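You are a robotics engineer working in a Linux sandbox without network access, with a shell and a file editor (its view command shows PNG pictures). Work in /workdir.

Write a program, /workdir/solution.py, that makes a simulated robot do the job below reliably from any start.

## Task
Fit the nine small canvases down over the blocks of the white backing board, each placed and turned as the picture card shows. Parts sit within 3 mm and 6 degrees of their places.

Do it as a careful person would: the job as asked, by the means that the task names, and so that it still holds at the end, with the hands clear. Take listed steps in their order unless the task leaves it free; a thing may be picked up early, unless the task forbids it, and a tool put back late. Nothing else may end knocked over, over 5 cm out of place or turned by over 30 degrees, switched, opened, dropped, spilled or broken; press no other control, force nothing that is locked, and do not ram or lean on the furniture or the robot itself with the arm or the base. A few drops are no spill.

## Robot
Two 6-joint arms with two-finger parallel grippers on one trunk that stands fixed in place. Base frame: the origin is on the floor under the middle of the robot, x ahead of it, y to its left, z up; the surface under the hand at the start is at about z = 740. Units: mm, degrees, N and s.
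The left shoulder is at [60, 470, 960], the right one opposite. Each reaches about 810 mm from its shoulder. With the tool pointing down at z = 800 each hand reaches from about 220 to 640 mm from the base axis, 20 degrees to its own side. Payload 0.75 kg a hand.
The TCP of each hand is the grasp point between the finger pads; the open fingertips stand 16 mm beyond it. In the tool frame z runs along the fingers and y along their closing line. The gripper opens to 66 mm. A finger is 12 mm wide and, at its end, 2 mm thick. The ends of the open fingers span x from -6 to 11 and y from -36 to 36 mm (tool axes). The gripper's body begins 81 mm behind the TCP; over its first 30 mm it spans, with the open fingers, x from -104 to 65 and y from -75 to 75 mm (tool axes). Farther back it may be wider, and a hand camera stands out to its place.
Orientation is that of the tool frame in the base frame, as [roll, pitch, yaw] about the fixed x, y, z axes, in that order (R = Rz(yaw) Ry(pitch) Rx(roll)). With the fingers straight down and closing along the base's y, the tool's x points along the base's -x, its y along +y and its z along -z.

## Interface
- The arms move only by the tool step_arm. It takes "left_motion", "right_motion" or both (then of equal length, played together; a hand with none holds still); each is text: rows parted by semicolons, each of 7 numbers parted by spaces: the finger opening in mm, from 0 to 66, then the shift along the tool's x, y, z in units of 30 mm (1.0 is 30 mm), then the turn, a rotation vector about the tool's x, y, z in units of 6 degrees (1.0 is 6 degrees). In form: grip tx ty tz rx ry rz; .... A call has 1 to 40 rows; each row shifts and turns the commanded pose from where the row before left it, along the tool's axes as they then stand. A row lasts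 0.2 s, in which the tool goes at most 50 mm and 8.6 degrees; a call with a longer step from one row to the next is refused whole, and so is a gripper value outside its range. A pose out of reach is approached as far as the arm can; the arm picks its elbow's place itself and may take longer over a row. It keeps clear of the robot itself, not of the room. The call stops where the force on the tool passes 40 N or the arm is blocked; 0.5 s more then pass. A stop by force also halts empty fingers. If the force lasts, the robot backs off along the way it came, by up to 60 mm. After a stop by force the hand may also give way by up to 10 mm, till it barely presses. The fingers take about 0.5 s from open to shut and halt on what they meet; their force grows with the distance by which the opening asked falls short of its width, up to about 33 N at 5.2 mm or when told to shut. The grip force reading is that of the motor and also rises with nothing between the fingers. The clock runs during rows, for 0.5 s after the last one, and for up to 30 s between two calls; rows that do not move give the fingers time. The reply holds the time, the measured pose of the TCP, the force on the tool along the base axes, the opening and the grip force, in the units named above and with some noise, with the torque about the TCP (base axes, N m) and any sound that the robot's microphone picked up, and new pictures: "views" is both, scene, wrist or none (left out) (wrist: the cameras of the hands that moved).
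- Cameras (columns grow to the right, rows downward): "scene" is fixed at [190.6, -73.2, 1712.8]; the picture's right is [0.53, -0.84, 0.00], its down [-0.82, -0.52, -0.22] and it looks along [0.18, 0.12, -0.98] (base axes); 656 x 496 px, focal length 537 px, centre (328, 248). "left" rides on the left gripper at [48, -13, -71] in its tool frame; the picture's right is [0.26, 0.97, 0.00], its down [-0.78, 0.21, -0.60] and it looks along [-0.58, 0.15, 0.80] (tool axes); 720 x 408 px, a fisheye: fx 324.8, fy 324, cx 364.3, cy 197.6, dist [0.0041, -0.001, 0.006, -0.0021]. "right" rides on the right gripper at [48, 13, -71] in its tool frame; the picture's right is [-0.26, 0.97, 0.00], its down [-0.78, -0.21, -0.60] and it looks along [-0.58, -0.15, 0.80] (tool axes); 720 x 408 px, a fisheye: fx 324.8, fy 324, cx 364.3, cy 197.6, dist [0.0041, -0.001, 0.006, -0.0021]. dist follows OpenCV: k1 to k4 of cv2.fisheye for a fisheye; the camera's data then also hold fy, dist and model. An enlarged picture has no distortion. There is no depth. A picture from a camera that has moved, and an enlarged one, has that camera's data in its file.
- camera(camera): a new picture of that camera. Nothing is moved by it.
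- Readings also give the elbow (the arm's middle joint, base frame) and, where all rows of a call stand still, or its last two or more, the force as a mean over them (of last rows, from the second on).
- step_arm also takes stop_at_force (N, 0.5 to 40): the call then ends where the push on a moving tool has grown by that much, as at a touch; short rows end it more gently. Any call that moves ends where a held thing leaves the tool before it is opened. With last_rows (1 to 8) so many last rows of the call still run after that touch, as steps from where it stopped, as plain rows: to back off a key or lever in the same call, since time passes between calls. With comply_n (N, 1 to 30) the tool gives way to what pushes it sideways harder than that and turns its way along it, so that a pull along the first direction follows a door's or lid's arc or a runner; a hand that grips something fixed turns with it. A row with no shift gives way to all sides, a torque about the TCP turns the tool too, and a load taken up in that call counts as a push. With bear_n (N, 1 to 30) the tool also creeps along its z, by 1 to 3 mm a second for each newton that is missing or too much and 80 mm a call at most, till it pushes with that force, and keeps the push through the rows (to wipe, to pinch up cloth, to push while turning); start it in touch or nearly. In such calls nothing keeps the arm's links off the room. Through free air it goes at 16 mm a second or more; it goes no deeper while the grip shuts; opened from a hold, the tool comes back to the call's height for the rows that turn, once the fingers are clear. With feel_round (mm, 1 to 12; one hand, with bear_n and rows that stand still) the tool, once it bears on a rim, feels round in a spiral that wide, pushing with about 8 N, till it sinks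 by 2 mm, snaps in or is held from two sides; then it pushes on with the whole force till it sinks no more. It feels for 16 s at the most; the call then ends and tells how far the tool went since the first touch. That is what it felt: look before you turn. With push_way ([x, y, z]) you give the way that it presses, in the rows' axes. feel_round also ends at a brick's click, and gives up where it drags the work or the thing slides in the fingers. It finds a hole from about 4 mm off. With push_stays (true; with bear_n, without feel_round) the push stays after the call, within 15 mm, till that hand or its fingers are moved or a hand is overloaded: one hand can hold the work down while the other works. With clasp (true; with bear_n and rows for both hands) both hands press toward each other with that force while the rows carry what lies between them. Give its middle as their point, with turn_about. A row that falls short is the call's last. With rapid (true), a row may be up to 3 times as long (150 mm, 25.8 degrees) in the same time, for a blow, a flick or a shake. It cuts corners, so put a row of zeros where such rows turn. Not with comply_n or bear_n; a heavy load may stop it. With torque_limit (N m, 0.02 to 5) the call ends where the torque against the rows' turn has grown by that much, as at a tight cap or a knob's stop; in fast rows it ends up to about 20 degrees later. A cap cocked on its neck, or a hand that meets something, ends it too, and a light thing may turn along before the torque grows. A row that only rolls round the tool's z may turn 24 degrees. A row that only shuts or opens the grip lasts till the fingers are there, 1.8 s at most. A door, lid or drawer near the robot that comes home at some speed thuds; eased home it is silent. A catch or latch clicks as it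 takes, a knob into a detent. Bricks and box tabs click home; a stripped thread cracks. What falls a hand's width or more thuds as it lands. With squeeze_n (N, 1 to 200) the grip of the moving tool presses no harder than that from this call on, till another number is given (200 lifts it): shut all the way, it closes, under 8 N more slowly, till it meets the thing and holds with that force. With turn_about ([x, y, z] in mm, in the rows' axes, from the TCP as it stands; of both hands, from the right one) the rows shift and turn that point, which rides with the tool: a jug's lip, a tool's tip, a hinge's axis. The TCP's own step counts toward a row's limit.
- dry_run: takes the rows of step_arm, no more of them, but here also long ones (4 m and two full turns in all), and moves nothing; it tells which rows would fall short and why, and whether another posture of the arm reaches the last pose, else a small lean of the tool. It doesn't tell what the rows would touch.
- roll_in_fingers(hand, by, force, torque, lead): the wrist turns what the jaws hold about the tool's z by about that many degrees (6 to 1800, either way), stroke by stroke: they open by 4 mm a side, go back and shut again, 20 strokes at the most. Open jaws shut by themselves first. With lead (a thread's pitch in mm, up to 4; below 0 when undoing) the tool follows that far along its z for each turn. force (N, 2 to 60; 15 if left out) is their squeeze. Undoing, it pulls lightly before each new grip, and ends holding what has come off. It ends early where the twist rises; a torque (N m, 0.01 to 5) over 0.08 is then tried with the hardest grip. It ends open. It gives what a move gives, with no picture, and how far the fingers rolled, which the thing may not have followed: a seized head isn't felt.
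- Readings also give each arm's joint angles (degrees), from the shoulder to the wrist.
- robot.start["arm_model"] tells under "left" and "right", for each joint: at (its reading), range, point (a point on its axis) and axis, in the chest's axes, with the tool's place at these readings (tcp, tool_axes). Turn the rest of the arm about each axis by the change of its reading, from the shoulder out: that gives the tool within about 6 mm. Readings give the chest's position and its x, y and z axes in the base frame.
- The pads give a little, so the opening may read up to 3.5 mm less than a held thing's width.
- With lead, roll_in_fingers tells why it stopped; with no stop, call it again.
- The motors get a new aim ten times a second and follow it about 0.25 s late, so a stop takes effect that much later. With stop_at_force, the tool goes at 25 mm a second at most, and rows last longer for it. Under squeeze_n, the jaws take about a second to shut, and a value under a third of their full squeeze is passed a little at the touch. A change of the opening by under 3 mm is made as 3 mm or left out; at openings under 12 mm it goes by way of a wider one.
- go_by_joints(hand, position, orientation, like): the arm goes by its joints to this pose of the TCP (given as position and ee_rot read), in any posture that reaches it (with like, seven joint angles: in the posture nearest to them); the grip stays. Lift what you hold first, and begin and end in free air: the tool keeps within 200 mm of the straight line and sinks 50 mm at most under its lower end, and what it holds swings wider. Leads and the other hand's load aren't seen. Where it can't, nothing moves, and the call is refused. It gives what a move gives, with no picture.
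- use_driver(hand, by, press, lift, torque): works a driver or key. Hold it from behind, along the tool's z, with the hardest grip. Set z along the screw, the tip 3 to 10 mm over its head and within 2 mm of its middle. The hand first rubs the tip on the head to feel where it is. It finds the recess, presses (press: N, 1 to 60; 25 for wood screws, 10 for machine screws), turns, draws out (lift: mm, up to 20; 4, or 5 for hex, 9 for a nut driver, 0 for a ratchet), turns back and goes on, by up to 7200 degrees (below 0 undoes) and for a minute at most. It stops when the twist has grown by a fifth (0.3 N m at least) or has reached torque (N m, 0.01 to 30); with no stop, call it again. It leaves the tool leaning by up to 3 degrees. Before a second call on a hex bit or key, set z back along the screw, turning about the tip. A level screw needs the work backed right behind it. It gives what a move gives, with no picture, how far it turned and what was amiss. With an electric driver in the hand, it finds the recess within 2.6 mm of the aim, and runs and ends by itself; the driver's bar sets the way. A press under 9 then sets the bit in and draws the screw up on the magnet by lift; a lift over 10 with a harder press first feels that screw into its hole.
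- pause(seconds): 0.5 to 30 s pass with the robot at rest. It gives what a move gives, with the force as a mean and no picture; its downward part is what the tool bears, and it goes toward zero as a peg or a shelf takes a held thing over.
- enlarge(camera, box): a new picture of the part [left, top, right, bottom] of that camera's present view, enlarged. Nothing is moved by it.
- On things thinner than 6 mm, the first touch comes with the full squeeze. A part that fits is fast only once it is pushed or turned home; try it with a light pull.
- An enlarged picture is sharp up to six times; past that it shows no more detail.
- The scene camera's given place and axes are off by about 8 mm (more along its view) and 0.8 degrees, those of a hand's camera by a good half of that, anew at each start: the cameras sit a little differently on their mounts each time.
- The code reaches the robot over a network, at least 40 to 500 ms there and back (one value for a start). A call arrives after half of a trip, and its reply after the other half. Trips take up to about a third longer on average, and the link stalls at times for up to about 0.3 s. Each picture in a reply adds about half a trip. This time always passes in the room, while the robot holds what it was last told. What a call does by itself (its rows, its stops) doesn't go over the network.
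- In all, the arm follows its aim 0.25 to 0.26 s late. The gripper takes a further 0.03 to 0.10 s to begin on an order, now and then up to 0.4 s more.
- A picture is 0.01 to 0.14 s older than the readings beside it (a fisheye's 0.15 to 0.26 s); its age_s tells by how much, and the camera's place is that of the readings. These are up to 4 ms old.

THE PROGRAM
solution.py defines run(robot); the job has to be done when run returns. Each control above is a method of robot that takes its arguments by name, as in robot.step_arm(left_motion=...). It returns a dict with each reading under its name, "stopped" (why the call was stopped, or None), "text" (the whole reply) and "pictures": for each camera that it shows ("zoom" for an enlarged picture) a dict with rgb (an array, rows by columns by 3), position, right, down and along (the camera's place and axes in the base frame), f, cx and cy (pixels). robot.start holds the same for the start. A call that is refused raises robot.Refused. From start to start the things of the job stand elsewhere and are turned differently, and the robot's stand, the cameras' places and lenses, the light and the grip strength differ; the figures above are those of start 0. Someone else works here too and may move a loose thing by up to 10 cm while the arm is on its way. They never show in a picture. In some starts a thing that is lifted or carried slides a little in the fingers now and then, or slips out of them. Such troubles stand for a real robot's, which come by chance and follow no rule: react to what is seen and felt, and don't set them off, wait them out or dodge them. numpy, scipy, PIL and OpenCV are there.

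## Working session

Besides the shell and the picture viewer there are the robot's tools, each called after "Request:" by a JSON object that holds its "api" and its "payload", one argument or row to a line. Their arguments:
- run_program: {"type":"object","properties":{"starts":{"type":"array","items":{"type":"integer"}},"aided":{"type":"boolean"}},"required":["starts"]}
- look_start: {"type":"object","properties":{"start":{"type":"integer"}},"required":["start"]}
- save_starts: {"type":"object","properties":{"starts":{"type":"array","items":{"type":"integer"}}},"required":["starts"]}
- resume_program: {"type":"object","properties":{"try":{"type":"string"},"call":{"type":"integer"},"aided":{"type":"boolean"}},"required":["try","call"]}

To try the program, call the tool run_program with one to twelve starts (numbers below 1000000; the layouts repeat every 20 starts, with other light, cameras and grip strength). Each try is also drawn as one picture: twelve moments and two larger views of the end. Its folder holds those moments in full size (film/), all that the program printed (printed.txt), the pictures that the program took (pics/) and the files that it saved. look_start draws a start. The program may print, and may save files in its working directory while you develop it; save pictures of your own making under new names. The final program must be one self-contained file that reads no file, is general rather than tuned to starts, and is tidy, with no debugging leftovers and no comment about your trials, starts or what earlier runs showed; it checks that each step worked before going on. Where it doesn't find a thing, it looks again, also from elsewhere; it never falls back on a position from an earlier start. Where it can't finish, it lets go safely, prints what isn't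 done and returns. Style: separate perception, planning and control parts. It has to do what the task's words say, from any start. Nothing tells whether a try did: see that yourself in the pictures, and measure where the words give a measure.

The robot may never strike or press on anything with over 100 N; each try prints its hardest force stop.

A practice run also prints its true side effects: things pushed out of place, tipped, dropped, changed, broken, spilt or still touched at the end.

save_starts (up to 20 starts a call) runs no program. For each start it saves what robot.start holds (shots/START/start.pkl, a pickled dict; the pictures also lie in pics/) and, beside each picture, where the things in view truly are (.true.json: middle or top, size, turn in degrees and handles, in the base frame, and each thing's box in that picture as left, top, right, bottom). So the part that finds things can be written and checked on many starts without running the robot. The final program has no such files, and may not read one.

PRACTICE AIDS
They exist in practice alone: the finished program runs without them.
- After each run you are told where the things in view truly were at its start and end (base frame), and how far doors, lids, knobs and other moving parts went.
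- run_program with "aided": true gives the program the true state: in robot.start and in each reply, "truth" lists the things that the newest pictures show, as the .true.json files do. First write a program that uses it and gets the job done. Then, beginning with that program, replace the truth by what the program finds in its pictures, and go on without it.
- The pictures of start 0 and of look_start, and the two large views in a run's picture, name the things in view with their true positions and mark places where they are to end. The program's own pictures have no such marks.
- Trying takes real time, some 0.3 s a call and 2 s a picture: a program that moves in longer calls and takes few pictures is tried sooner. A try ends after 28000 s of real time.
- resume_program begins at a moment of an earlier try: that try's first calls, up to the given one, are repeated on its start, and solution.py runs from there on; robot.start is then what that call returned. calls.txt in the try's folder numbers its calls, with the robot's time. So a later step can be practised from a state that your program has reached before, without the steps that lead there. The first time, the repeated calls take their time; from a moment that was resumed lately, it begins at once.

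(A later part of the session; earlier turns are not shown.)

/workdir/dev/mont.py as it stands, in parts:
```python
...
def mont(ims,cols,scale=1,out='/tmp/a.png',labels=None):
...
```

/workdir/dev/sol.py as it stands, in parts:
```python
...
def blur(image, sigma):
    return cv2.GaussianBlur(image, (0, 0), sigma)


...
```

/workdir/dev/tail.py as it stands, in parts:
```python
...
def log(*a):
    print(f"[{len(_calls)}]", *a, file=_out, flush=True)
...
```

```bash
cd /workdir && grep -v "board \|settle\|touch" runs/015_start107/log.txt | cut -c1-200 | head -90
```

```text
[4] BOARD [402.  -9. 761.] yaw 0.0 slope 0.0
[17] CAL left [ 0.1  0.3 -0.3 -1.7 -2.1  3.8] [-1.8  4.9 -0.8] [0.4 0.4 1.1]
[33] CAL right [ 0.5  0.2 -0.2 -5.8  0.5 -2.6] [ 0.  -3.7 -2.9] [0.6 0.7 2.1]
[73] CARD [284.9 -41.  103.5] [-86.3   6.4  50.1] ring [7.5 0.  0.  0. ]
[73] SEARCH ['purple', 'blue', 'teal', 'pink', 'white', 'green', 'red', 'orange', 'yellow']
[81]   FOUND green [-65.4 204.7  10.2] yaw 51.3 slope 0.5
[83]   FOUND white [-96.8 312.2   7. ] yaw -66.2 slope 17.3
[85]   FOUND blue [ 33.1 317.7   5.4] yaw -177.2 slope 17.7
[85]  found {'tea': [83, 174, 9], 'yel': [155, 160, 13], 'pur': [110, -252, 13], 'pin': [-101, -169, 13], 'red': [-94, -238, 13], 'ora': [23, -218, 12], 'gre': [-65, 206, 10], 'whi': [-97, 312, 7], 'b
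[85] PICK left blue [ 33.1 317.7   5.4] yaw -177.2 slope 17.7 tip [  0.   15.  -11.2] lean 16.0 roll 0.0 side 90.0 t 129.6
[94]   hold tip [ 0.2 15.4 -9.8] lean 15.7 roll -1.0 side 89.8 | was tip [ -0.5  15.4 -10.5] lean 15.8 roll 0.1 side 90.0 w 49.3 match 0.96
[94]  EASE blue
[100]  DOWN blue SEAT
[107]   saw blue [0.  0.1 0.5] yaw -0.0 slope 0.1 moved 0.0 0.0 match 0.76
[107] PICK left teal [ 82.8 173.8   9.7] yaw 28.5 slope 0.3 tip [ 0.  15.  -9.6] lean 32.0 roll 0.0 side 90.0 t 163.6
[118]   hold tip [ -0.1  17.1 -10.9] lean 31.3 roll 0.8 side 89.6 | was tip [ -0.7  16.5 -10.2] lean 31.6 roll 0.8 side 90.1 w 49.3 match 0.95
[118]  EASE teal
[128]  DOWN teal SEAT
[135]   saw teal [ 0.7 -1.2  0.7] yaw -0.0 slope 0.2 moved 0.0 0.0 match 0.55
[135] PICK left yellow [157.8 158.2   9.3] yaw -87.8 slope 0.9 tip [  0.    0.  -11.2] lean 16.0 roll 0.0 side 180.0 t 201.5
[146]   hold tip [ 0.6 -0.2 -9.8] lean 15.5 roll -0.2 side 179.7 | was tip [ 0.5 -0.7 -9.9] lean 15.7 roll 0.2 side 179.7 w 49.3 match 0.86
[146]  EASE yellow
[150]  DOWN yellow SEAT
[157]   saw yellow [ 0.5 -0.3  0.6] yaw -0.0 slope 0.2 moved 0.0 0.0 match 0.89
[157] PICK right purple [ 110.4 -251.9   13.3] yaw 22.5 slope 0.2 tip [ -0.  -15.  -10.4] lean 24.0 roll 0.0 side -90.0 t 237.4
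[160]   LOST purple [ 110.4 -251.9   13.3] yaw 22.5 slope 0.2
[160] TROUBLE the canvas is not where it was seen
[160] SEARCH ['purple']
[164]  found {'pin': [-100, -170, 10], 'red': [-95, -243, 9], 'ora': [21, -222, 9], 'gre': [-65, 206, 10], 'whi': [-96, 313, 7], 'blu': [68, 0, 18], 'tea': [69, -69, 19], 'yel': [-68, -68, 19], 'pur':
[164] PICK right pink [ -99.7 -170.3    9.8] yaw -3.0 slope 0.2 tip [  0.    0.  -11.2] lean 16.0 roll 0.0 side -90.0 t 252.0
[175]   hold tip [ -0.3   0.1 -10.9] lean 15.7 roll 0.2 side -90.1 | was tip [ -0.2   0.1 -10.9] lean 16.2 roll -0.2 side -90.2 w 49.3 match 0.95
[175]  EASE pink
[181]  DOWN pink SEAT
[188]   LOST pink [ 1.5 67.6 18.9] yaw -0.0 slope 0.0
[188] SEARCH ['pink']
[191]  found {'red': [-96, -240, 8], 'ora': [21, -222, 9], 'gre': [-65, 206, 10], 'whi': [-96, 313, 7], 'blu': [68, 0, 18], 'tea': [69, -69, 19], 'yel': [-68, -68, 19], 'pur': [110, -252, 13], 'pin': 
[191] PICK right red [ -96.1 -240.3    8. ] yaw 164.7 slope 0.9 tip [  0.    0.  -12.1] lean 8.0 roll 0.0 side -90.0 t 293.9
[193]   saw pink unmatched moved 0.0 0.0 match 0.00
[201]   hold tip [ -0.3  -0.6 -11.8] lean 6.9 roll 0.0 side -89.8 | was tip [ -0.2  -0.3 -11.6] lean 7.5 roll -0.2 side -90.1 w 49.3 match 0.90
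[201]  EASE red
[205]  DOWN red SEAT
[212]   saw red [0.8 0.5 1. ] yaw -0.1 slope 0.1 moved 0.0 0.0 match 0.71
[212] PICK right orange [  20.5 -222.4    8.9] yaw 118.1 slope 0.3 tip [  0.   0. -13.] lean -0.0 roll 0.0 side -0.0 t 327.7
[221]   hold tip [  0.   -0.2 -12.8] lean -0.2 roll 0.1 side 0.0 | was tip [  0.    0.8 -12.6] lean -0.2 roll 0.2 side 0.1 w 49.3 match 0.89
[221]  EASE orange
[223]  DOWN orange SEAT
[230]   saw orange [0.2 0.2 0.7] yaw 0.3 slope 0.2 moved 0.0 0.0 match 0.95
[230] PICK left green [-64.6 205.5  10. ] yaw 51.3 slope 0.7 tip [ 0.   0.  -9.6] lean 32.0 roll 0.0 side 180.0 t 359.8
[241]   hold tip [ 0.5 -0.2 -9.1] lean 31.5 roll -0.2 side -179.9 | was tip [ 0.4  0.1 -9.3] lean 32.1 roll -0.1 side -179.8 w 49.3 match 0.95
[241]  EASE green
[245]  DOWN green SEAT
[252]   saw green [ 0.1 -0.5  1. ] yaw 0.1 slope 0.3 moved 0.0 0.0 match 0.95
[252] PICK left white [-96.1 312.7   7.2] yaw -66.0 slope 17.7 tip [15.   0.  -9.6] lean 32.0 roll 0.0 side -0.0 t 395.4
[261]   hold tip [14.5 -0.1 -9.9] lean 32.6 roll -0.8 side -0.3 | was tip [14.5  1.1 -9.2] lean 32.4 roll 0.3 side -0.0 w 49.3 match 0.94
[261]  DOWN white REST [-140.  185.    9.] yaw -15.0 slope 0.0
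[268]   saw white [-139.7  184.6    9.3] yaw -14.6 slope 0.5 moved 0.2 0.2 match 0.95
[268] PICK left white [-139.7  184.6    9.3] yaw -14.6 slope 0.5 tip [  0.   0. -13.] lean -0.0 roll 0.0 side 90.0 t 422.9
[278]   hold tip [ -0.   -0.8 -13. ] lean 0.1 roll -0.2 side 89.6 | was tip [  2.3  -0.9 -12.8] lean 0.1 roll -0.1 side 89.6 w 49.3 match 0.92
[278]  EASE white
[284]  DOWN white SEAT
[291]   saw white [-0.3 -0.3  0.1] yaw -0.2 slope 0.1 moved 0.0 0.0 match 0.81
[291] PICK right purple [ 110.2 -252.7   10.4] yaw 22.6 slope 0.3 tip [  0.   0. -13.] lean -0.0 roll 0.0 side -0.0 t 455.1
[302] TROUBLE the canvas is not seen in the fingers
[304] TROUBLE the canvas is not seen in the fingers
[306] TROUBLE the canvas is not seen in the fingers
[308] TROUBLE the canvas is not seen in the fingers
[308] PUTBACK
[316]   saw purple [ 109.8 -255.8    8.8] yaw 22.5 slope 0.2 moved 0.5 0.5 match 0.97
[316] PICK right purple [ 109.8 -255.8    8.8] yaw 22.5 slope 0.2 tip [  0.   0. -13.] lean -0.0 roll 0.0 side -90.0 t 497.5
[318]   LOST purple [ 109.8 -255.8    8.8] yaw 22.5 slope 0.2
[318] TROUBLE the canvas is not where it was seen
[318] SEARCH ['purple']
[322]  found {'blu': [68, 0, 18], 'tea': [69, -69, 19], 'yel': [-68, -68, 19], 'pin': [1, 68, 19], 'red': [-67, 68, 19], 'ora': [-68, 0, 19], 'gre': [0, -68, 19], 'whi': [0, 0, 18], 'pur': [110, -253,
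[322] PICK right purple [ 110.4 -252.5   13.1] yaw 22.8 slope 0.3 tip [  0.    0.  -11.2] lean 16.0 roll 0.0 side -0.0 t 507.6
[333] TROUBLE the canvas is not seen in the fingers
[335] TROUBLE the canvas is not seen in the fingers
[337] TROUBLE the canvas is not seen in the fingers
[339] TROUBLE the canvas is not seen in the fingers
[339] PUTBACK
[347]   saw purple [ 108.3 -257.3    9. ] yaw 22.7 slope 0.6 moved 0.8 0.5 match 0.97
[347] PICK right purple [ 108.3 -257.3    9. ] yaw 22.7 slope 0.6 tip [  0.    0.  -11.2] lean -16.0 roll 0.0 side -90.0 t 548.7
[349]   LOST purple [ 108.3 -257.3    9. ] yaw 22.7 slope 0.6
[349] TROUBLE the canvas is not where it was seen
[349] SEARCH ['purple']
[353]  found {'blu': [68, 0, 18], 'tea': [69, -69, 19], 'yel': [-68, -68, 19], 'pin': [1, 68, 19], 'red': [-67, 68, 19], 'ora': [-68, 0, 19], 'gre': [0, -68, 19], 'whi': [0, 0, 18], 'pur': [108, -254,
[353] PICK right purple [ 108.2 -253.6   13.6] yaw 23.0 slope 0.2 tip [  0.    0.  -11.2] lean -16.0 roll 0.0 side -0.0 t 558.3
[355]   LOST purple [ 108.2 -253.6   13.6] yaw 23.0 slope 0.2
[355] TROUBLE the canvas is not where it was seen
[355] SEARCH ['purple']
[359]  found {'blu': [68, 0, 18], 'tea': [69, -69, 19], 'yel': [-68, -68, 19], 'pin': [1, 68, 19], 'red': [-67, 68, 19], 'ora': [-68, 0, 19], 'gre': [0, -68, 19], 'whi': [0, 0, 18], 'pur': [108, -254,
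```

```bash
cd /workdir && cat dev/mont.py | head -30; ls runs/015_start113 runs/015_start113/pics | head -120 | tr '\n' ' '; echo; ls runs/015_start107/pics | tr '\n' ' ' | cut -c1-2500
```

```text
from PIL import Image, ImageDraw
import numpy as np
def mont(ims,cols,scale=1,out='/tmp/a.png',labels=None):
    ims=[Image.fromarray(i) if isinstance(i,np.ndarray) else Image.open(i) for i in ims]
    w=int(max(i.width for i in ims)*scale);h=int(max(i.height for i in ims)*scale)
    W=Image.new('RGB',(w*cols,h*((len(ims)+cols-1)//cols)))
    for k,i in enumerate(ims):
        i=i.convert('RGB').resize((int(i.width*scale),int(i.height*scale)),Image.LANCZOS)
        if labels: ImageDraw.Draw(i).text((3,3),str(labels[k]),fill=(255,0,255))
        W.paste(i,(w*(k%cols),h*(k//cols)))
    W.save(out)
runs/015_start113: calls.pkl calls.txt film film.png log.txt pics printed.txt solution.py  runs/015_start113/pics: 000_left.json 000_left.png 000_right.json 000_right.png 000_scene.json 000_scene.png 003_scene.json 003_scene.png 004_zoom.json 004_zoom.png 007_left.json 007_left.png 009_left.json 009_left.png 012_left.json 012_left.png 014_left.json 014_left.png 018_left.json 018_left.png 021_left.json 021_left.png 025_right.json 025_right.png 028_right.json 028_right.png 030_right.json 030_right.png 033_right.json 033_right.png 037_right.json 037_right.png 040_right.json 040_right.png 041_scene.json 041_scene.png 043_right.json 043_right.png 044_zoom.json 044_zoom.png 047_scene.json 047_scene.png 048_zoom.json 048_zoom.png 049_zoom.json 049_zoom.png 053_right.json 053_right.png 063_right.json 063_right.png 074_right.json 074_right.png 078_left.json 078_left.png 082_right.json 082_right.png 092_right.json 092_right.png 106_right.json 106_right.png 110_left.json 110_left.png 112_left.json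 112_left.png 128_left.json 128_left.png 130_scene.json 130_scene.png 131_zoom.json 131_zoom.png 133_left.json 133_left.png 135_left.json 135_left.png 145_left.json 145_left.png 153_left.json 153_left.png 157_right.json 157_right.png 169_left.json 169_left.png 178_left.json 178_left.png 181_left.json 181_left.png 183_left.json 183_left.png 186_left.json 186_left.png 189_left.json 189_left.png 191_left.json 191_left.png 195_left.json 195_left.png 197_left.json 197_left.png 200_left.json 200_left.png 210_left.json 210_left.png 213_right.json 213_right.png 222_right.json 222_right.png 233_right.json 233_right.png 235_right.json 
000_left.json 000_left.png 000_right.json 000_right.png 000_scene.json 000_scene.png 003_scene.json 003_scene.png 004_zoom.json 004_zoom.png 006_left.json 006_left.png 009_left.json 009_left.png 011_left.json 011_left.png 014_left.json 014_left.png 016_left.json 016_left.png 020_left.json 020_left.png 024_right.json 024_right.png 027_right.json 027_right.png 029_right.json 029_right.png 032_right.json 032_right.png 036_right.json 036_right.png 038_right.json 038_right.png 041_right.json 041_right.png 042_scene.json 042_scene.png 044_right.json 044_right.png 045_zoom.json 045_zoom.png 047_right.json 047_right.png 048_zoom.json 048_zoom.png 051_right.json 051_right.png 052_zoom.json 052_zoom.png 054_right.json 054_right.png 055_zoom.json 055_zoom.png 057_right.json 057_right.png 058_zoom.json 058_zoom.png 061_right.json 061_right.png 062_zoom.json 062_zoom.png 064_right.json 064_right.png 065_zoom.json 065_zoom.png 067_right.json 067_right.png 068_zoom.json 068_zoom.png 071_right.json 071_right.png 072_zoom.json 072_zoom.png 074_right.json 074_right.png 075_zoom.json 075_zoom.png 077_right.json 077_right.png 078_zoom.json 078_zoom.png 081_right.json 081_right.png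 082_zoom.json 082_zoom.png 084_scene.json 084_scene.png 085_zoom.json 085_zoom.png 086_scene.json 086_scene.png 087_zoom.json 087_zoom.png 088_zoom.json 088_zoom.png 090_zoom.json 090_zoom.png 091_zoom.json 091_zoom.png 093_zoom.json 093_zoom.png 096_left.json 096_left.png 098_left.json 098_left.png 101_left.json 101_left.png 103_left.json 103_left.png 112_left.json 112_left.png 126_left.json 126_left.png 129_left.json 129_left.png 139_left.json 139_left.png 158_left.json 158_left.png 160_left.json 160_left.png 171_left.json 171_left.png 183_left.json 183_left.png 186_right.json 186_right.png 189_scene.json 189_scene.png 190_zoom.json 190_zoom.png 191_zoom.json 191_zoom.png 193_right.json 193_right.png 203_right.json 203_right.png 217_right.json 217_right.png 219_scene.json 219_scene.png 220_zoom.json 220_zoom.png 222_right.json 222_right.png 231_right.json 231_right.png 242_right.json 242_right.png 245_right.json 245_right.png 252_right.json 252_right.png 262_right.json 262_right.png 265_left.json 265_left.png 274_left.json 274_left.png 286_left.json 286_left.png 288_left.json 288_left.png 295_left.json 295_left.png 303_left.json 303_left.png 305_left.json 305_left.png 314_left.json 314_left.png 327_left.json 327_left.png 331_right.json 331_right.png 339_right.json 339_right.png 341_right.json 341_
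```

```bash
cd /workdir/dev && cat > pics.py <<'E'
"""pics(run, indices) -> rgb arrays of the pictures of those calls (1-based count as in log.txt)"""
import pickle,glob,cv2,sys
from mont import mont
def load(run): return pickle.load(open(glob.glob(f'/workdir/runs/{run}*/calls.pkl')[0],'rb'))
def pics(run,lo,hi):
    s,c=load(run);out=[]
    for k in range(lo,min(hi+1,len(c)+1)):
        for cam,p in c[k-1][2]['pictures'].items(): out.append((f'{k} {cam}',cv2.imdecode(p['rgb'],1)))
    return out
if __name__=='__main__':
    run=sys.argv[1];ps=[]
    for a in sys.argv[4:]:
        lo,_,hi=a.partition('-');ps+=pics(run,int(lo),int(hi or lo))
    mont([p for _,p in ps],int(sys.argv[2]),float(sys.argv[3]),labels=[l for l,_ in ps])
E
python3 pics.py 015_start107 3 0.75 35-41 72-73 160 188 302 318 333 349; cp /tmp/a.png /tmp/b.png;  python3 pics.py 015_start113 3 0.75 103-108 137-156 176 375-380
```

```text
(no output)
```

View /tmp/b.png

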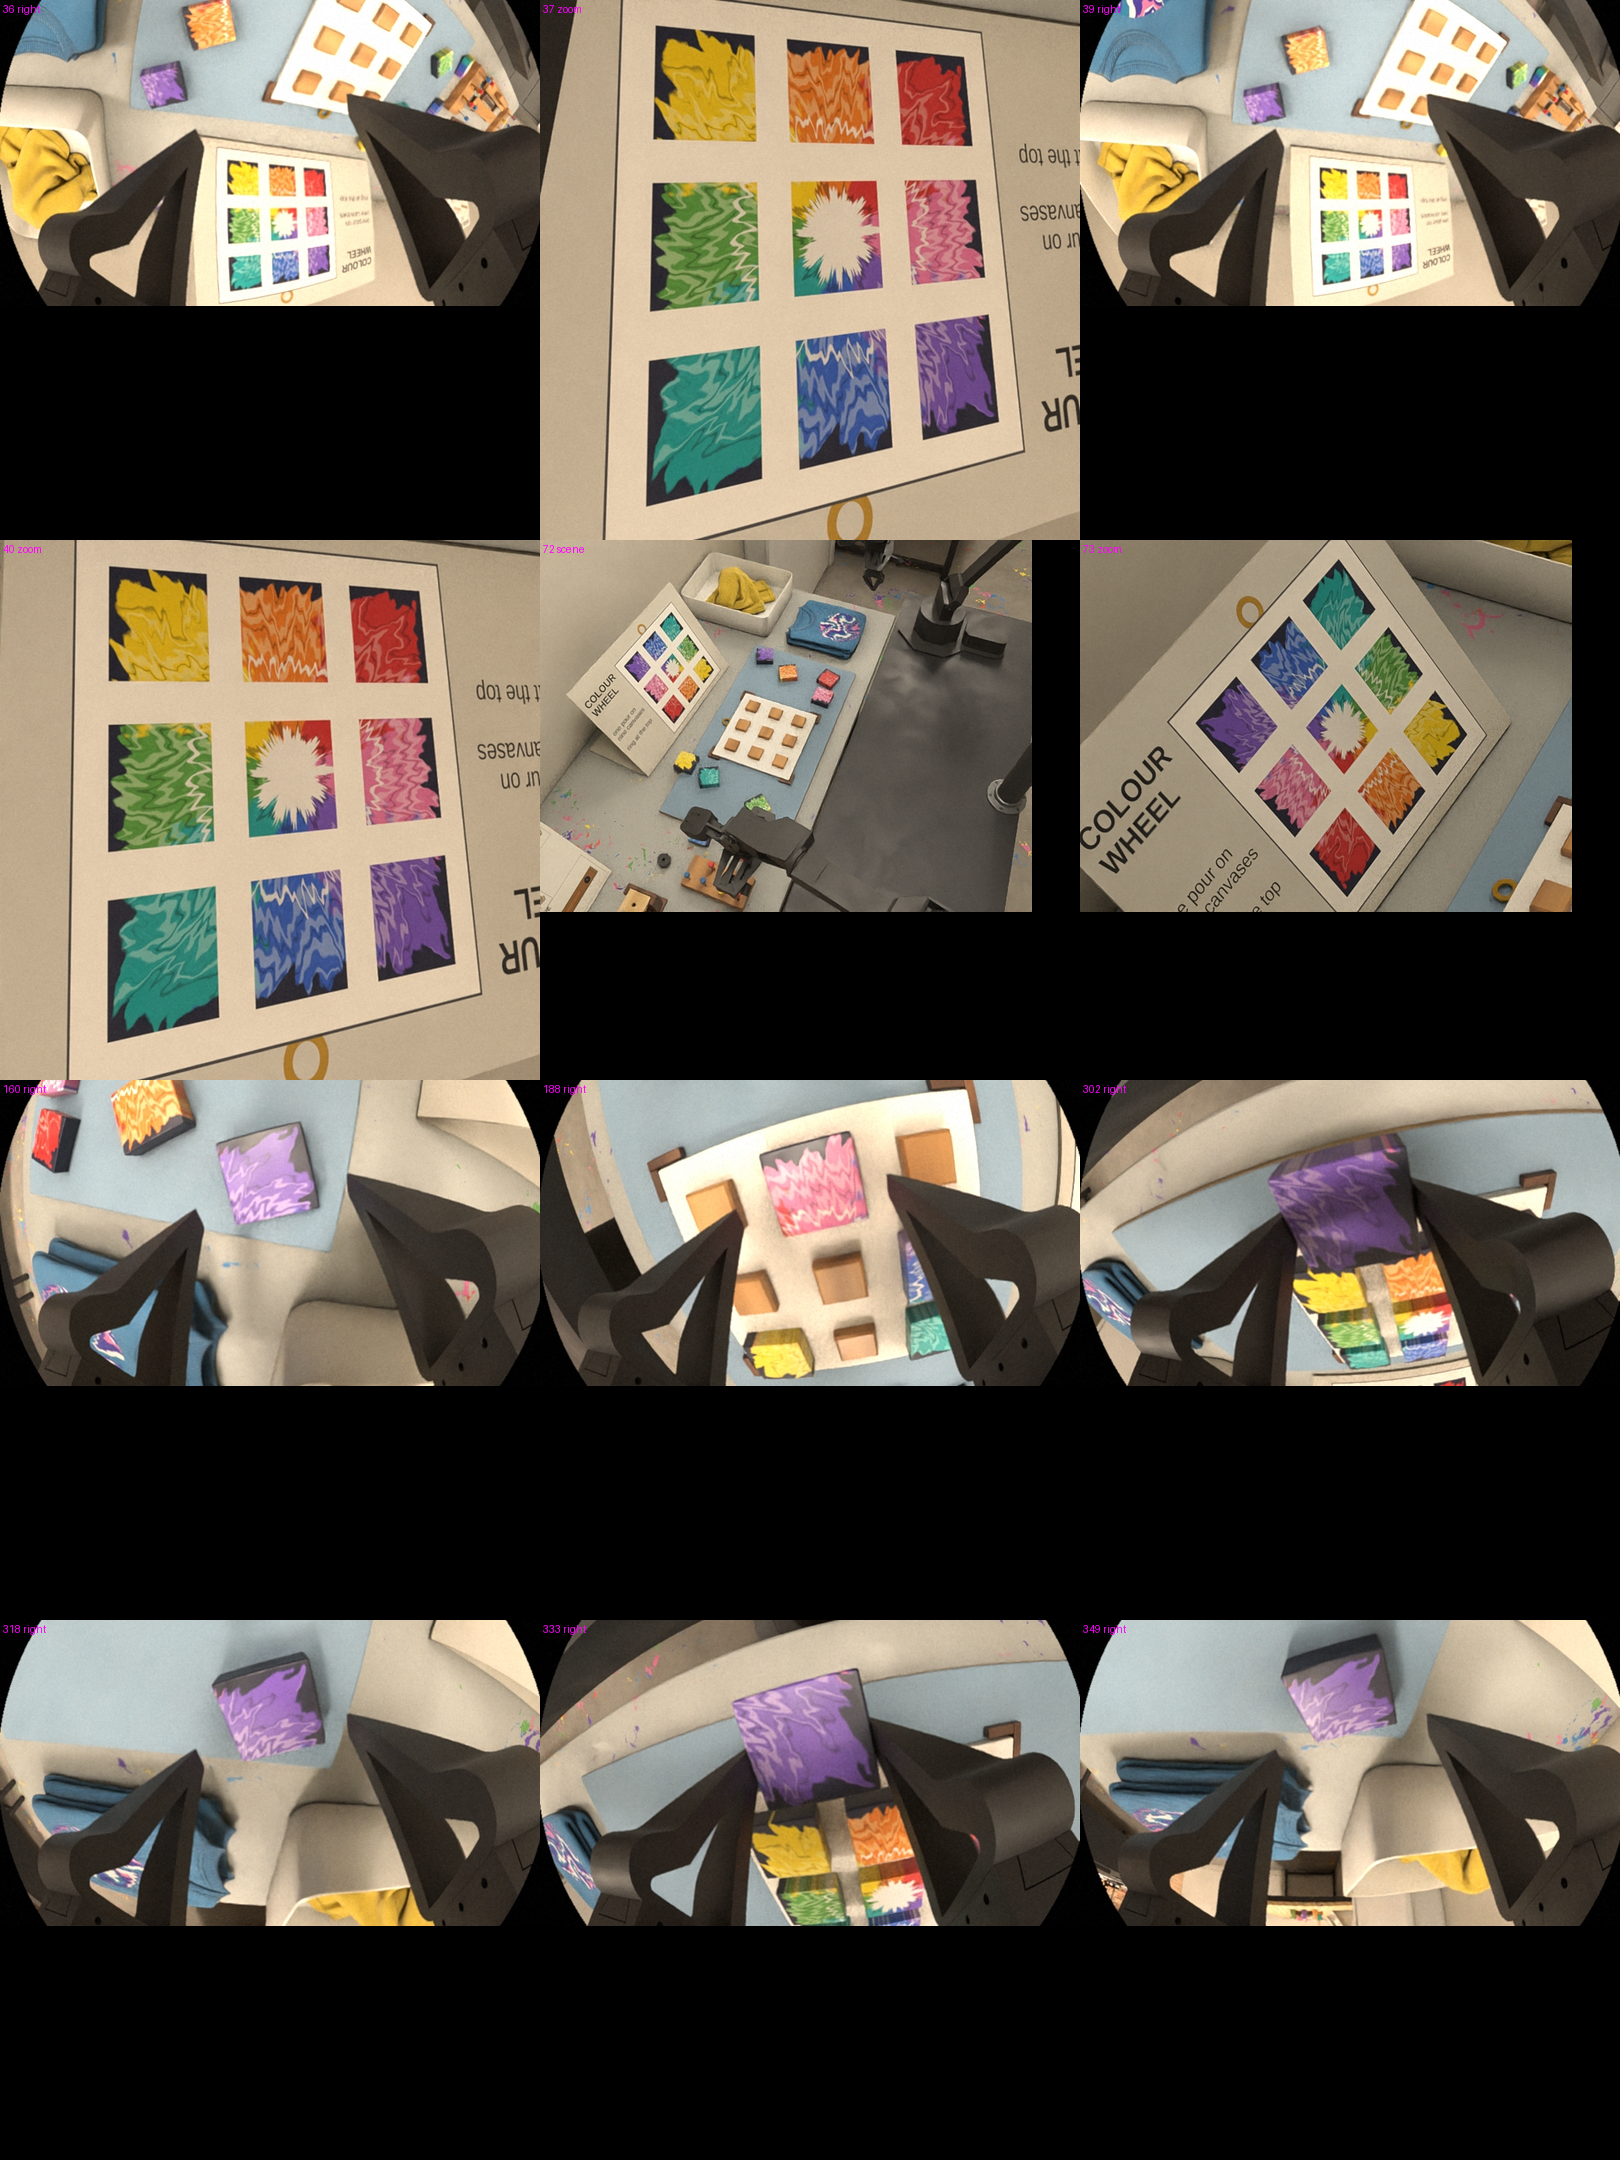

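View /tmp/a.png

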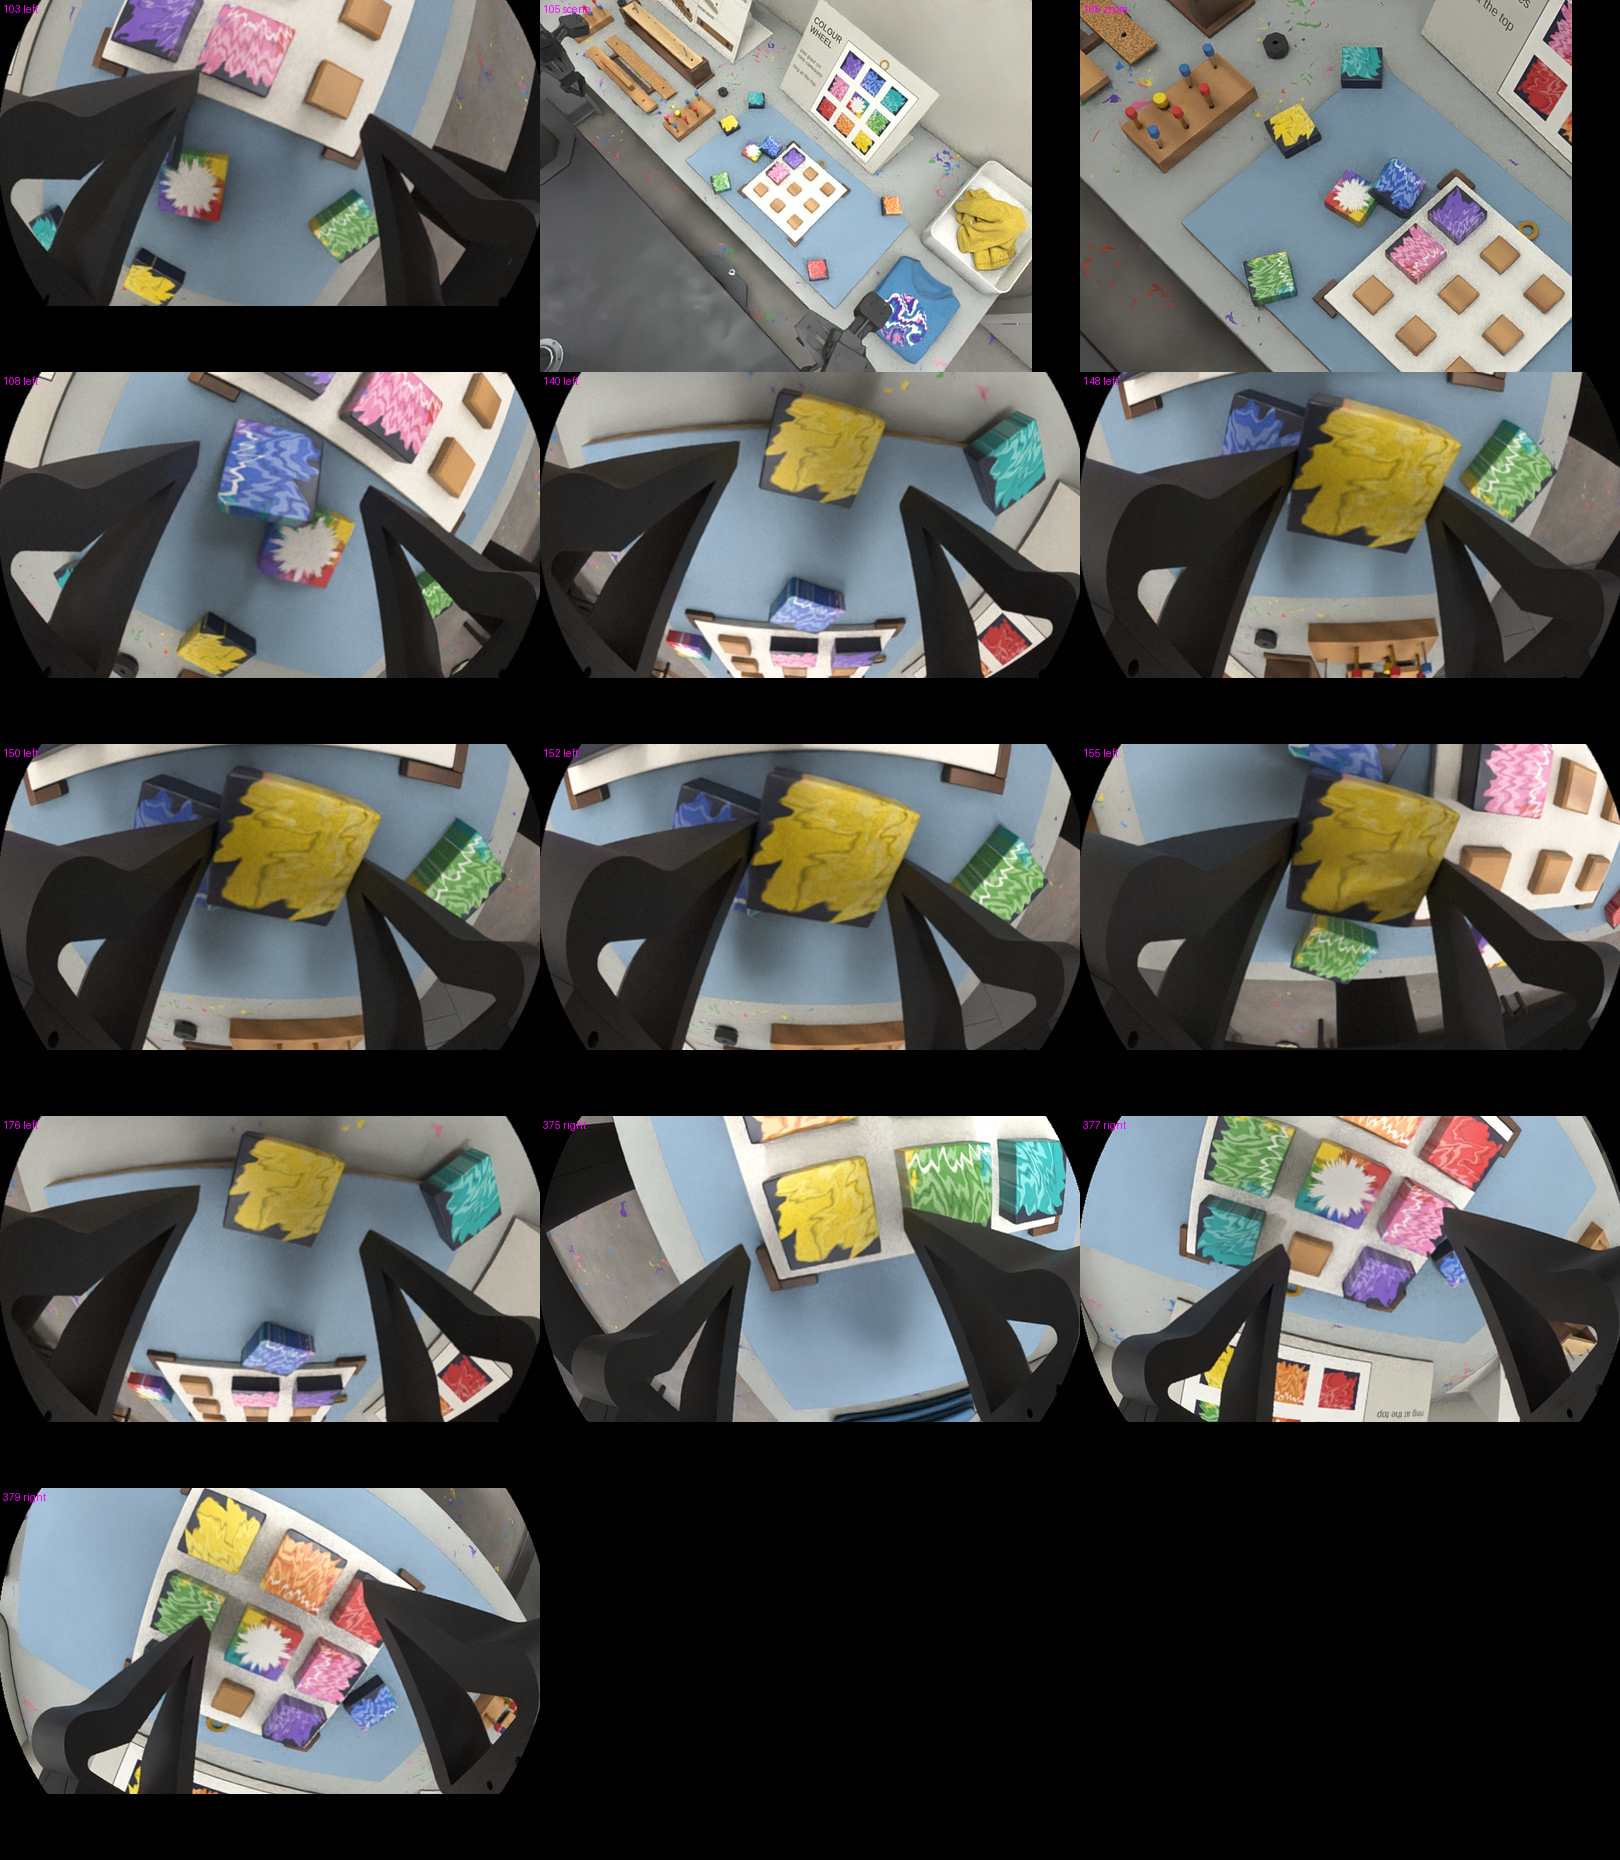

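```bash
cd /workdir && grep -v "board \|settle\|touch" runs/015_start119/log.txt | grep -B3 -A3 "TROUBLE" | cut -c1-200 | head -40; echo; grep -v "board \|settle\|touch" runs/015_start117/log.txt | grep -B3 -A3 "TROUBLE" | cut -c1-220 | head -60; for s in 100 116 111; do echo $s;  grep -v "board \|settle\|touch" runs/015_start$s/log.txt | grep -B3 -A3 "no room" | cut -c1-200; done
```

```text
[132]  DOWN white SEAT
[139]   saw white [ 0.8 -0.6  0.1] yaw 0.0 slope 0.2 moved 0.0 0.0 match 0.86
[139] PICK right purple [ -63.8 -268.5    9.2] yaw 170.1 slope 0.2 tip [  0.   0. -13.] lean -0.0 roll 0.0 side -0.0 t 232.7
[149] TROUBLE the canvas is not seen in the fingers
[151] TROUBLE the canvas is not seen in the fingers
[153] TROUBLE the canvas is not seen in the fingers
[155] TROUBLE the canvas is not seen in the fingers
[155] PUTBACK
[163]   saw purple [ -65.  -270.2    8.5] yaw 170.8 slope 0.9 moved 1.8 0.4 match 0.97
[163] PICK left green [-146.4   90.7    9.6] yaw 177.2 slope 0.2 tip [  0.   0. -13.] lean -0.0 roll 0.0 side -0.0 t 281.2
--
[340]  DOWN red SEAT
[347]   saw red [-0.2 -0.4  0.7] yaw -0.1 slope 0.0 moved 0.0 0.0 match 0.68
[347] PICK right purple [ -65.1 -270.3    8.3] yaw 170.7 slope 0.2 tip [  0.   0. -13.] lean -0.0 roll 0.0 side 90.0 t 609.9
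[357] TROUBLE the canvas is not seen in the fingers
[359] TROUBLE the canvas is not seen in the fingers
[361] TROUBLE the canvas is not seen in the fingers
[363] TROUBLE the canvas is not seen in the fingers
[363] PUTBACK
[371]   saw purple [ -65.8 -271.7    8.6] yaw 170.7 slope 0.4 moved 2.3 0.5 match 0.98
[371] PICK right purple [ -65.8 -271.7    8.6] yaw 170.7 slope 0.4 tip [  0.    0.  -11.2] lean 16.0 roll 0.0 side -0.0 t 648.8

[54]   saw blue [-35.1 220.1   9.8] yaw 60.1 slope 0.4 moved 0.3 0.3 match 0.98
[54] PICK left blue [-35.1 220.1   9.8] yaw 60.1 slope 0.4 tip [-15.    0.   -8.6] lean 43.0 roll 0.0 side 180.0 t 109.5
[63] STOPPED stopped in row 6 (left hand): the held thing left the tool; the commanded pose is now the measured one
[64] TROUBLE the left arm stopped: stopped in row 6 (left hand): the held thing left the tool; the commanded pose is now the measured one
[70]   FOUND blue [-38.4 216.5  10.2] yaw 59.9 slope 0.2
[70] PICK left blue [-38.4 216.5  10.2] yaw 59.9 slope 0.2 tip [-15.    0.   -8.6] lean 43.0 roll 0.0 side 180.0 t 136.3
[72]   saw blue [-38.2 216.6  10.2] yaw 59.8 slope 0.2 moved 0.2 0.3 match 0.99
[79]   hold tip [-14.3  -0.1  -9.8] lean 42.7 roll 0.2 side -178.8 | was tip [-14.2   1.6 -10.3] lean 43.1 roll 0.0 side -179.7 w 49.3 match 0.98
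[79] TROUBLE there is no room to put the canvas down as planned
[81]   hold tip [-14.3  -0.   -9.7] lean 42.6 roll 0.1 side -178.7 | was tip [-14.3  -0.1  -9.8] lean 42.7 roll 0.2 side -178.8 w 49.3 match 0.98
[81]  DOWN blue REST [-70. 220.   9.] yaw 45.0 slope 0.0
[88]   saw blue [-68.4 218.5  10. ] yaw 45.0 slope 0.2 moved 0.5 0.5 match 0.98
[88] PICK left blue [-68.4 218.5  10. ] yaw 45.0 slope 0.2 tip [-15.    0.   -8.6] lean 43.0 roll 0.0 side 180.0 t 164.8
[98]   hold tip [-14.8  -0.1  -8.5] lean 42.9 roll -0.1 side -179.3 | was tip [-15.1  -0.3  -8.7] lean 43.2 roll 0.1 side -179.9 w 49.3 match 0.98
[98] TROUBLE there is no room to put the canvas down as planned
[100]   hold tip [-15.    0.   -8.1] lean 42.9 roll -0.1 side -179.3 | was tip [-14.8  -0.1  -8.5] lean 42.9 roll -0.1 side -179.3 w 49.3 match 0.98
[100]  DOWN blue REST [-35. 185.   9.] yaw 15.0 slope 0.0
[107]   saw blue [-32.9 181.7   9.9] yaw 15.2 slope 0.1 moved 0.9 0.9 match 0.99
[107] PICK left blue [-32.9 181.7   9.9] yaw 15.2 slope 0.1 tip [-15.    0.   -8.6] lean 43.0 roll 0.0 side 180.0 t 194.8
[117]   hold tip [-14.8   0.   -7.9] lean 42.7 roll 0.1 side -179.4 | was tip [-14.6   0.6  -8.1] lean 42.9 roll 0.2 side -179.7 w 49.3 match 0.98
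[117] TROUBLE there is no room to put the canvas down as planned
[119]   hold tip [-14.8   0.   -7.8] lean 42.7 roll 0.0 side -179.4 | was tip [-14.8   0.   -7.9] lean 42.7 roll 0.1 side -179.4 w 49.3 match 0.98
[119]  DOWN blue REST [-35. 220.   9.] yaw 60.0 slope 0.0
[126]   saw blue [-35.6 220.3  10. ] yaw 60.1 slope 0.1 moved 0.1 0.2 match 0.98
--
[163]   saw blue [1.2 1.2 0.8] yaw 0.1 slope 0.5 moved 0.0 0.0 match 0.95
[163] PICK right purple [ -24.7 -223.5   10.6] yaw 5.7 slope 0.3 tip [  0.   0. -13.] lean -0.0 roll 0.0 side -0.0 t 292.4
[165]   LOST purple [ -24.7 -223.5   10.6] yaw 5.7 slope 0.3
[165] TROUBLE the canvas lies differently than planned for
[165] PICK left teal [ 66.8 179.8   9.8] yaw 34.0 slope 0.1 tip [  0.   0. -13.] lean -0.0 roll 0.0 side -0.0 t 299.8
[177]   hold tip [ 0.8  0.1 -8.5] lean -0.4 roll 0.3 side 0.8 | was tip [  1.   -1.3 -11.3] lean -0.1 roll -0.2 side 0.1 w 49.3 match 0.94
[177]  DOWN teal REST [-146.  -30.    9.] yaw 0.0 slope 0.0
100
[193]   saw red [0.3 0.5 1. ] yaw -0.3 slope 0.3 moved 0.0 0.0 match 0.87
[193] PICK right orange [-100.2 -154.6    9.6] yaw -139.7 slope 0.5 tip [  0.   0. -13.] lean -0.0 roll 0.0 side -90.0 t 330.0
[203]   hold tip [-0.1  0.7 -6. ] lean -2.6 roll -0.2 side -89.8 | was tip [ -1.6   0.4 -12.2] lean 0.0 roll -0.2 side -89.8 w 49.3 match 0.92
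[203] TROUBLE there is no room to put the canvas down as planned
[205]   hold tip [-0.1  0.7 -6. ] lean -2.7 roll -0.0 side -89.7 | was tip [-0.1  0.7 -6. ] lean -2.6 roll -0.2 side -89.8 w 49.3 match 0.92
[205]  DOWN orange REST [   0. -220.    9.] yaw -135.0 slope 0.0
[212]   saw orange [   0.8 -220.9    9.6] yaw -135.2 slope 0.6 moved 0.6 0.5 match 0.96
116
[226]   saw orange [0.8 0.4 0.8] yaw -0.1 slope 0.3 moved 0.0 0.0 match 0.83
[226] PICK left pink [-129.7 -166.     9.9] yaw -93.0 slope 0.1 tip [  0.    0.  -11.2] lean 16.0 roll 0.0 side 180.0 t 448.9
[242]   hold tip [ -3.3  -0.1 -13.5] lean 16.6 roll 0.3 side 179.8 | was tip [ -3.2  -2.7 -15.5] lean 15.2 roll 0.5 side 180.0 w 49.3 match 0.96
[242] TROUBLE there is no room to put the canvas down as planned
[244]   hold tip [ -3.2   0.  -13.3] lean 17.1 roll -0.2 side 179.9 | was tip [ -3.3  -0.1 -13.5] lean 16.6 roll 0.3 side 179.8 w 49.3 match 0.93
[244]  EASE pink
[246]  DOWN pink SEAT
111
[173]   saw purple [ 0.2 -0.1  0.7] yaw -0.2 slope 0.4 moved 0.0 0.0 match 0.97
[173] PICK left green [-119.8  186.2    9.9] yaw -174.8 slope 0.4 tip [ 0. 15. -9.] lean 38.0 roll 0.0 side 90.0 t 302.0
[183]   hold tip [-0.1 16.1 -8.7] lean 37.3 roll 0.4 side 89.8 | was tip [-0.8 16.3 -9.1] lean 37.7 roll 0.0 side 89.9 w 49.4 match 0.98
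[183] TROUBLE there is no room to put the canvas down as planned
[185]   hold tip [-0.1 16.1 -8.6] lean 37.3 roll 0.3 side 89.8 | was tip [-0.1 16.1 -8.7] lean 37.3 roll 0.4 side 89.8 w 49.4 match 0.97
[185]  DOWN green REST [-146.  -30.    9.] yaw 0.0 slope 0.0
[192]   saw green [-144.8  -30.3   10.4] yaw -0.6 slope 0.7 moved 0.6 1.2 match 0.98
```

```bash
cd /workdir/dev && cat > t25.py <<'E'
import glob,pickle,cv2,numpy as np
np.set_printoptions(precision=2,suppress=True,linewidth=200)
def chroma(px): 
    px=px.reshape(-1,3).astype(float); return np.median(px[:,[0,2]]/np.maximum(px[:,1:2],1),0)
def grey(rgb):
    rgb=cv2.blur(rgb.astype(np.float32),(5,5)).reshape(-1,3)
    ok=(rgb.max(1)<245)&(rgb.min(1)>0.6*rgb.max(1))&(rgb.min(1)>60)
    px=rgb[ok]; return chroma(px)
def fingers(rgb):
    h=rgb[270:400]; h=cv2.blur(h.astype(np.float32),(5,5))[:,130:640].reshape(-1,3); 
    h=h[(h.max(1)<70)&(h.max(1)>15)]; m=h.mean(0); return m[[0,2]]/m[1]
def bright(rgb):
    rgb=cv2.blur(rgb.astype(np.float32),(5,5)).reshape(-1,3)
    px=rgb[(rgb.max(1)<250)]; lv=px.min(1); px=px[lv>=np.percentile(lv,95)]; return chroma(px)
for d in sorted(glob.glob('/workdir/runs/01[45]_*')):
    s,c=pickle.load(open(d+'/calls.pkl','rb'))
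    P=[(cam,kw.get('camera'),cv2.imdecode(p['rgb'],1)) for n,kw,r in c[:80] for cam,p in r['pictures'].items()]
    for hand in ('left','right','scene'):
        own=[p for cam,_,p in P if cam==hand][:6]; z=[p for cam,k,p in P if cam=='zoom' and k==hand][:1]
        if hand=='scene' and d[-1]!='7': continue
        st=np.asarray(s['pictures'][hand]['rgb'])
        print(d[-12:],hand[0],'start grey',grey(st),'bright',bright(st),'fing',fingers(st),'| cal bright',np.median([bright(p) for p in own],0),'zoom',bright(z[0]) if z else '')
E
python3 t25.py
```

```text
/014_start10 l start grey [1.   0.97] bright [0.99 0.97] fing [1.05 0.93] | cal bright [1.01 0.96] zoom 
/014_start10 r start grey [0.95 0.98] bright [0.97 0.96] fing [1.   0.95] | cal bright [0.98 0.96] zoom [0.97 0.96]
/014_start11 l start grey [1.   0.93] bright [1.01 0.93] fing [1.04 0.89] | cal bright [1.02 0.93] zoom 
/014_start11 r start grey [0.99 0.94] bright [0.99 0.94] fing [1.04 0.89] | cal bright [1.01 0.92] zoom [1.01 0.92]
/014_start12 l start grey [1.   0.95] bright [1.02 0.95] fing [1.06 0.91] | cal bright [1.02 0.95] zoom 
/014_start12 r start grey [1.01 0.95] bright [1.01 0.95] fing [1.07 0.9 ] | cal bright [1.04 0.93] zoom [1.03 0.93]
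/014_start14 l start grey [1.01 0.95] bright [1.02 0.95] fing [1.07 0.92] | cal bright [1.01 0.97] zoom 
/014_start14 r start grey [1.03 0.97] bright [1.04 0.95] fing [1.1  0.91] | cal bright [1.04 0.95] zoom [1.05 0.94]
/014_start15 l start grey [0.94 0.97] bright [0.93 1.01] fing [0.98 0.93] | cal bright [0.94 0.99] zoom 
/014_start15 r start grey [1.03 0.94] bright [1.01 0.96] fing [1.1  0.88] | cal bright [1.02 0.93] zoom [1.05 0.91]
/014_start16 l start grey [1.01 0.98] bright [1.02 0.96] fing [1.05 0.96] | cal bright [1.02 0.97] zoom 
/014_start16 r start grey [0.98 1.02] bright [1.   0.99] fing [1.03 0.98] | cal bright [1.   0.98] zoom [1.   0.98]
/014_start17 l start grey [1.06 0.93] bright [1.08 0.9 ] fing [1.13 0.9 ] | cal bright [1.08 0.92] zoom 
/014_start17 r start grey [1.03 0.95] bright [1.04 0.95] fing [1.1  0.91] | cal bright [1.04 0.95] zoom [1.05 0.94]
/014_start17 s start grey [1.05 0.95] bright [1.07 0.92] fing [1.08 0.95] | cal bright [1.07 0.92] zoom [1.07 0.93]
/014_start18 l start grey [1.05 0.9 ] bright [1.04 0.92] fing [1.15 0.84] | cal bright [1.06 0.9 ] zoom 
/014_start18 r start grey [1.02 0.92] bright [1.02 0.93] fing [1.09 0.86] | cal bright [1.03 0.9 ] zoom [1.04 0.9 ]
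s/014_start3 l start grey [0.99 0.95] bright [1.01 0.94] fing [1.05 0.91] | cal bright [1.01 0.95] zoom 
s/014_start3 r start grey [1.01 0.97] bright [1.   0.99] fing [1.07 0.91] | cal bright [1.01 0.97] zoom [1.03 0.94]
s/014_start5 l start grey [1.02 0.92] bright [1.02 0.94] fing [1.09 0.87] | cal bright [1.01 0.95] zoom 
s/014_start5 r start grey [1.01 0.96] bright [1.   0.98] fing [1.08 0.89] | cal bright [1.   0.98] zoom [1.03 0.93]
s/014_start8 l start grey [1.07 0.91] bright [1.07 0.91] fing [1.12 0.89] | cal bright [1.07 0.91] zoom [1.07 0.91]
s/014_start8 r start grey [1.03 0.97] bright [1.04 0.97] fing [1.1  0.92] | cal bright [1.04 0.96] zoom 
s/014_start9 l start grey [0.97 1.  ] bright [1. 1.] fing [1.01 0.99] | cal bright [0.99 1.  ] zoom 
s/014_start9 r start grey [1. 1.] bright [1.02 0.97] fing [1.03 0.98] | cal bright [1.02 0.98] zoom [1.01 0.98]
015_start100 l start grey [1.05 0.91] bright [1.05 0.9 ] fing [1.11 0.87] | cal bright [1.05 0.9 ] zoom 
015_start100 r start grey [1.01 0.95] bright [1.01 0.94] fing [1.08 0.89] | cal bright [1.   0.95] zoom [1.03 0.92]
015_start102 l start grey [0.98 0.96] bright [1.01 0.94] fing [1.04 0.93] | cal bright [1.01 0.95] zoom 
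015_start102 r start grey [0.98 0.99] bright [1.   0.99] fing [1.01 0.94] | cal bright [0.99 0.99] zoom [0.99 0.96]
015_start103 l start grey [1.03 0.94] bright [1.03 0.94] fing [1.1 0.9] | cal bright [1.01 0.97] zoom 
015_start103 r start grey [1.05 0.93] bright [1.01 0.98] fing [1.12 0.87] | cal bright [1.02 0.95] zoom [1.07 0.9 ]
015_start104 l start grey [1.02 0.89] bright [1.03 0.9 ] fing [1.07 0.84] | cal bright [1.02 0.9 ] zoom 
015_start104 r start grey [1.02 0.91] bright [1.02 0.91] fing [1.09 0.85] | cal bright [1.05 0.89] zoom [1.05 0.89]
015_start107 l start grey [1.03 0.9 ] bright [1.04 0.9 ] fing [1.1  0.84] | cal bright [1.03 0.9 ] zoom 
015_start107 r start grey [1.09 0.87] bright [1.   0.97] fing [1.18 0.8 ] | cal bright [0.95 0.99] zoom [1.12 0.85]
015_start107 s start grey [1.07 0.88] bright [1.08 0.86] fing [1.08 0.89] | cal bright [1.07 0.88] zoom [1.09 0.86]
015_start109 l start grey [1.02 0.94] bright [1.03 0.93] fing [1.08 0.88] | cal bright [1.02 0.94] zoom 
015_start109 r start grey [1.02 0.96] bright [1. 1.] fing [1.1 0.9] | cal bright [1.01 0.97] zoom [1.04 0.94]
015_start111 l start grey [0.99 0.94] bright [0.98 0.95] fing [1.03 0.91] | cal bright [1.01 0.94] zoom 
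015_start111 r start grey [0.99 0.96] bright [0.98 0.98] fing [1.02 0.92] | cal bright [1.   0.95] zoom [1.   0.95]
015_start113 l start grey [1.01 0.95] bright [1.04 0.94] fing [1.07 0.93] | cal bright [1.03 0.95] zoom 
015_start113 r start grey [0.99 0.98] bright [1.01 0.97] fing [1.05 0.95] | cal bright [1.01 0.98] zoom [1.01 0.96]
015_start115 l start grey [1.05 0.93] bright [1.05 0.94] fing [1.15 0.88] | cal bright [1.03 0.95] zoom 
015_start115 r start grey [1.07 0.93] bright [1.06 0.93] fing [1.15 0.88] | cal bright [1.05 0.94] zoom [1.09 0.91]
015_start116 l start grey [1.05 0.89] bright [1.05 0.9 ] fing [1.13 0.83] | cal bright [1.04 0.91] zoom 
015_start116 r start grey [1.04 0.89] bright [1.04 0.9 ] fing [1.13 0.81] | cal bright [1.06 0.87] zoom [1.07 0.87]
015_start117 l start grey [1.04 0.9 ] bright [1.01 0.93] fing [1.14 0.84] | cal bright [1.   0.94] zoom 
015_start117 r start grey [1.05 0.9 ] bright [1.04 0.91] fing [1.14 0.84] | cal bright [1.06 0.89] zoom [1.07 0.88]
015_start117 s start grey [1.06 0.9 ] bright [1.04 0.89] fing [1.07 0.9 ] | cal bright [1.05 0.89] zoom [1.05 0.89]
015_start119 l start grey [1.06 0.9 ] bright [1.04 0.91] fing [1.15 0.84] | cal bright [1.05 0.9 ] zoom 
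015_start119 r start grey [1.05 0.98] bright [1.01 0.98] fing [1.2  0.82] | cal bright [1.05 0.92] zoom [1.11 0.88]
```

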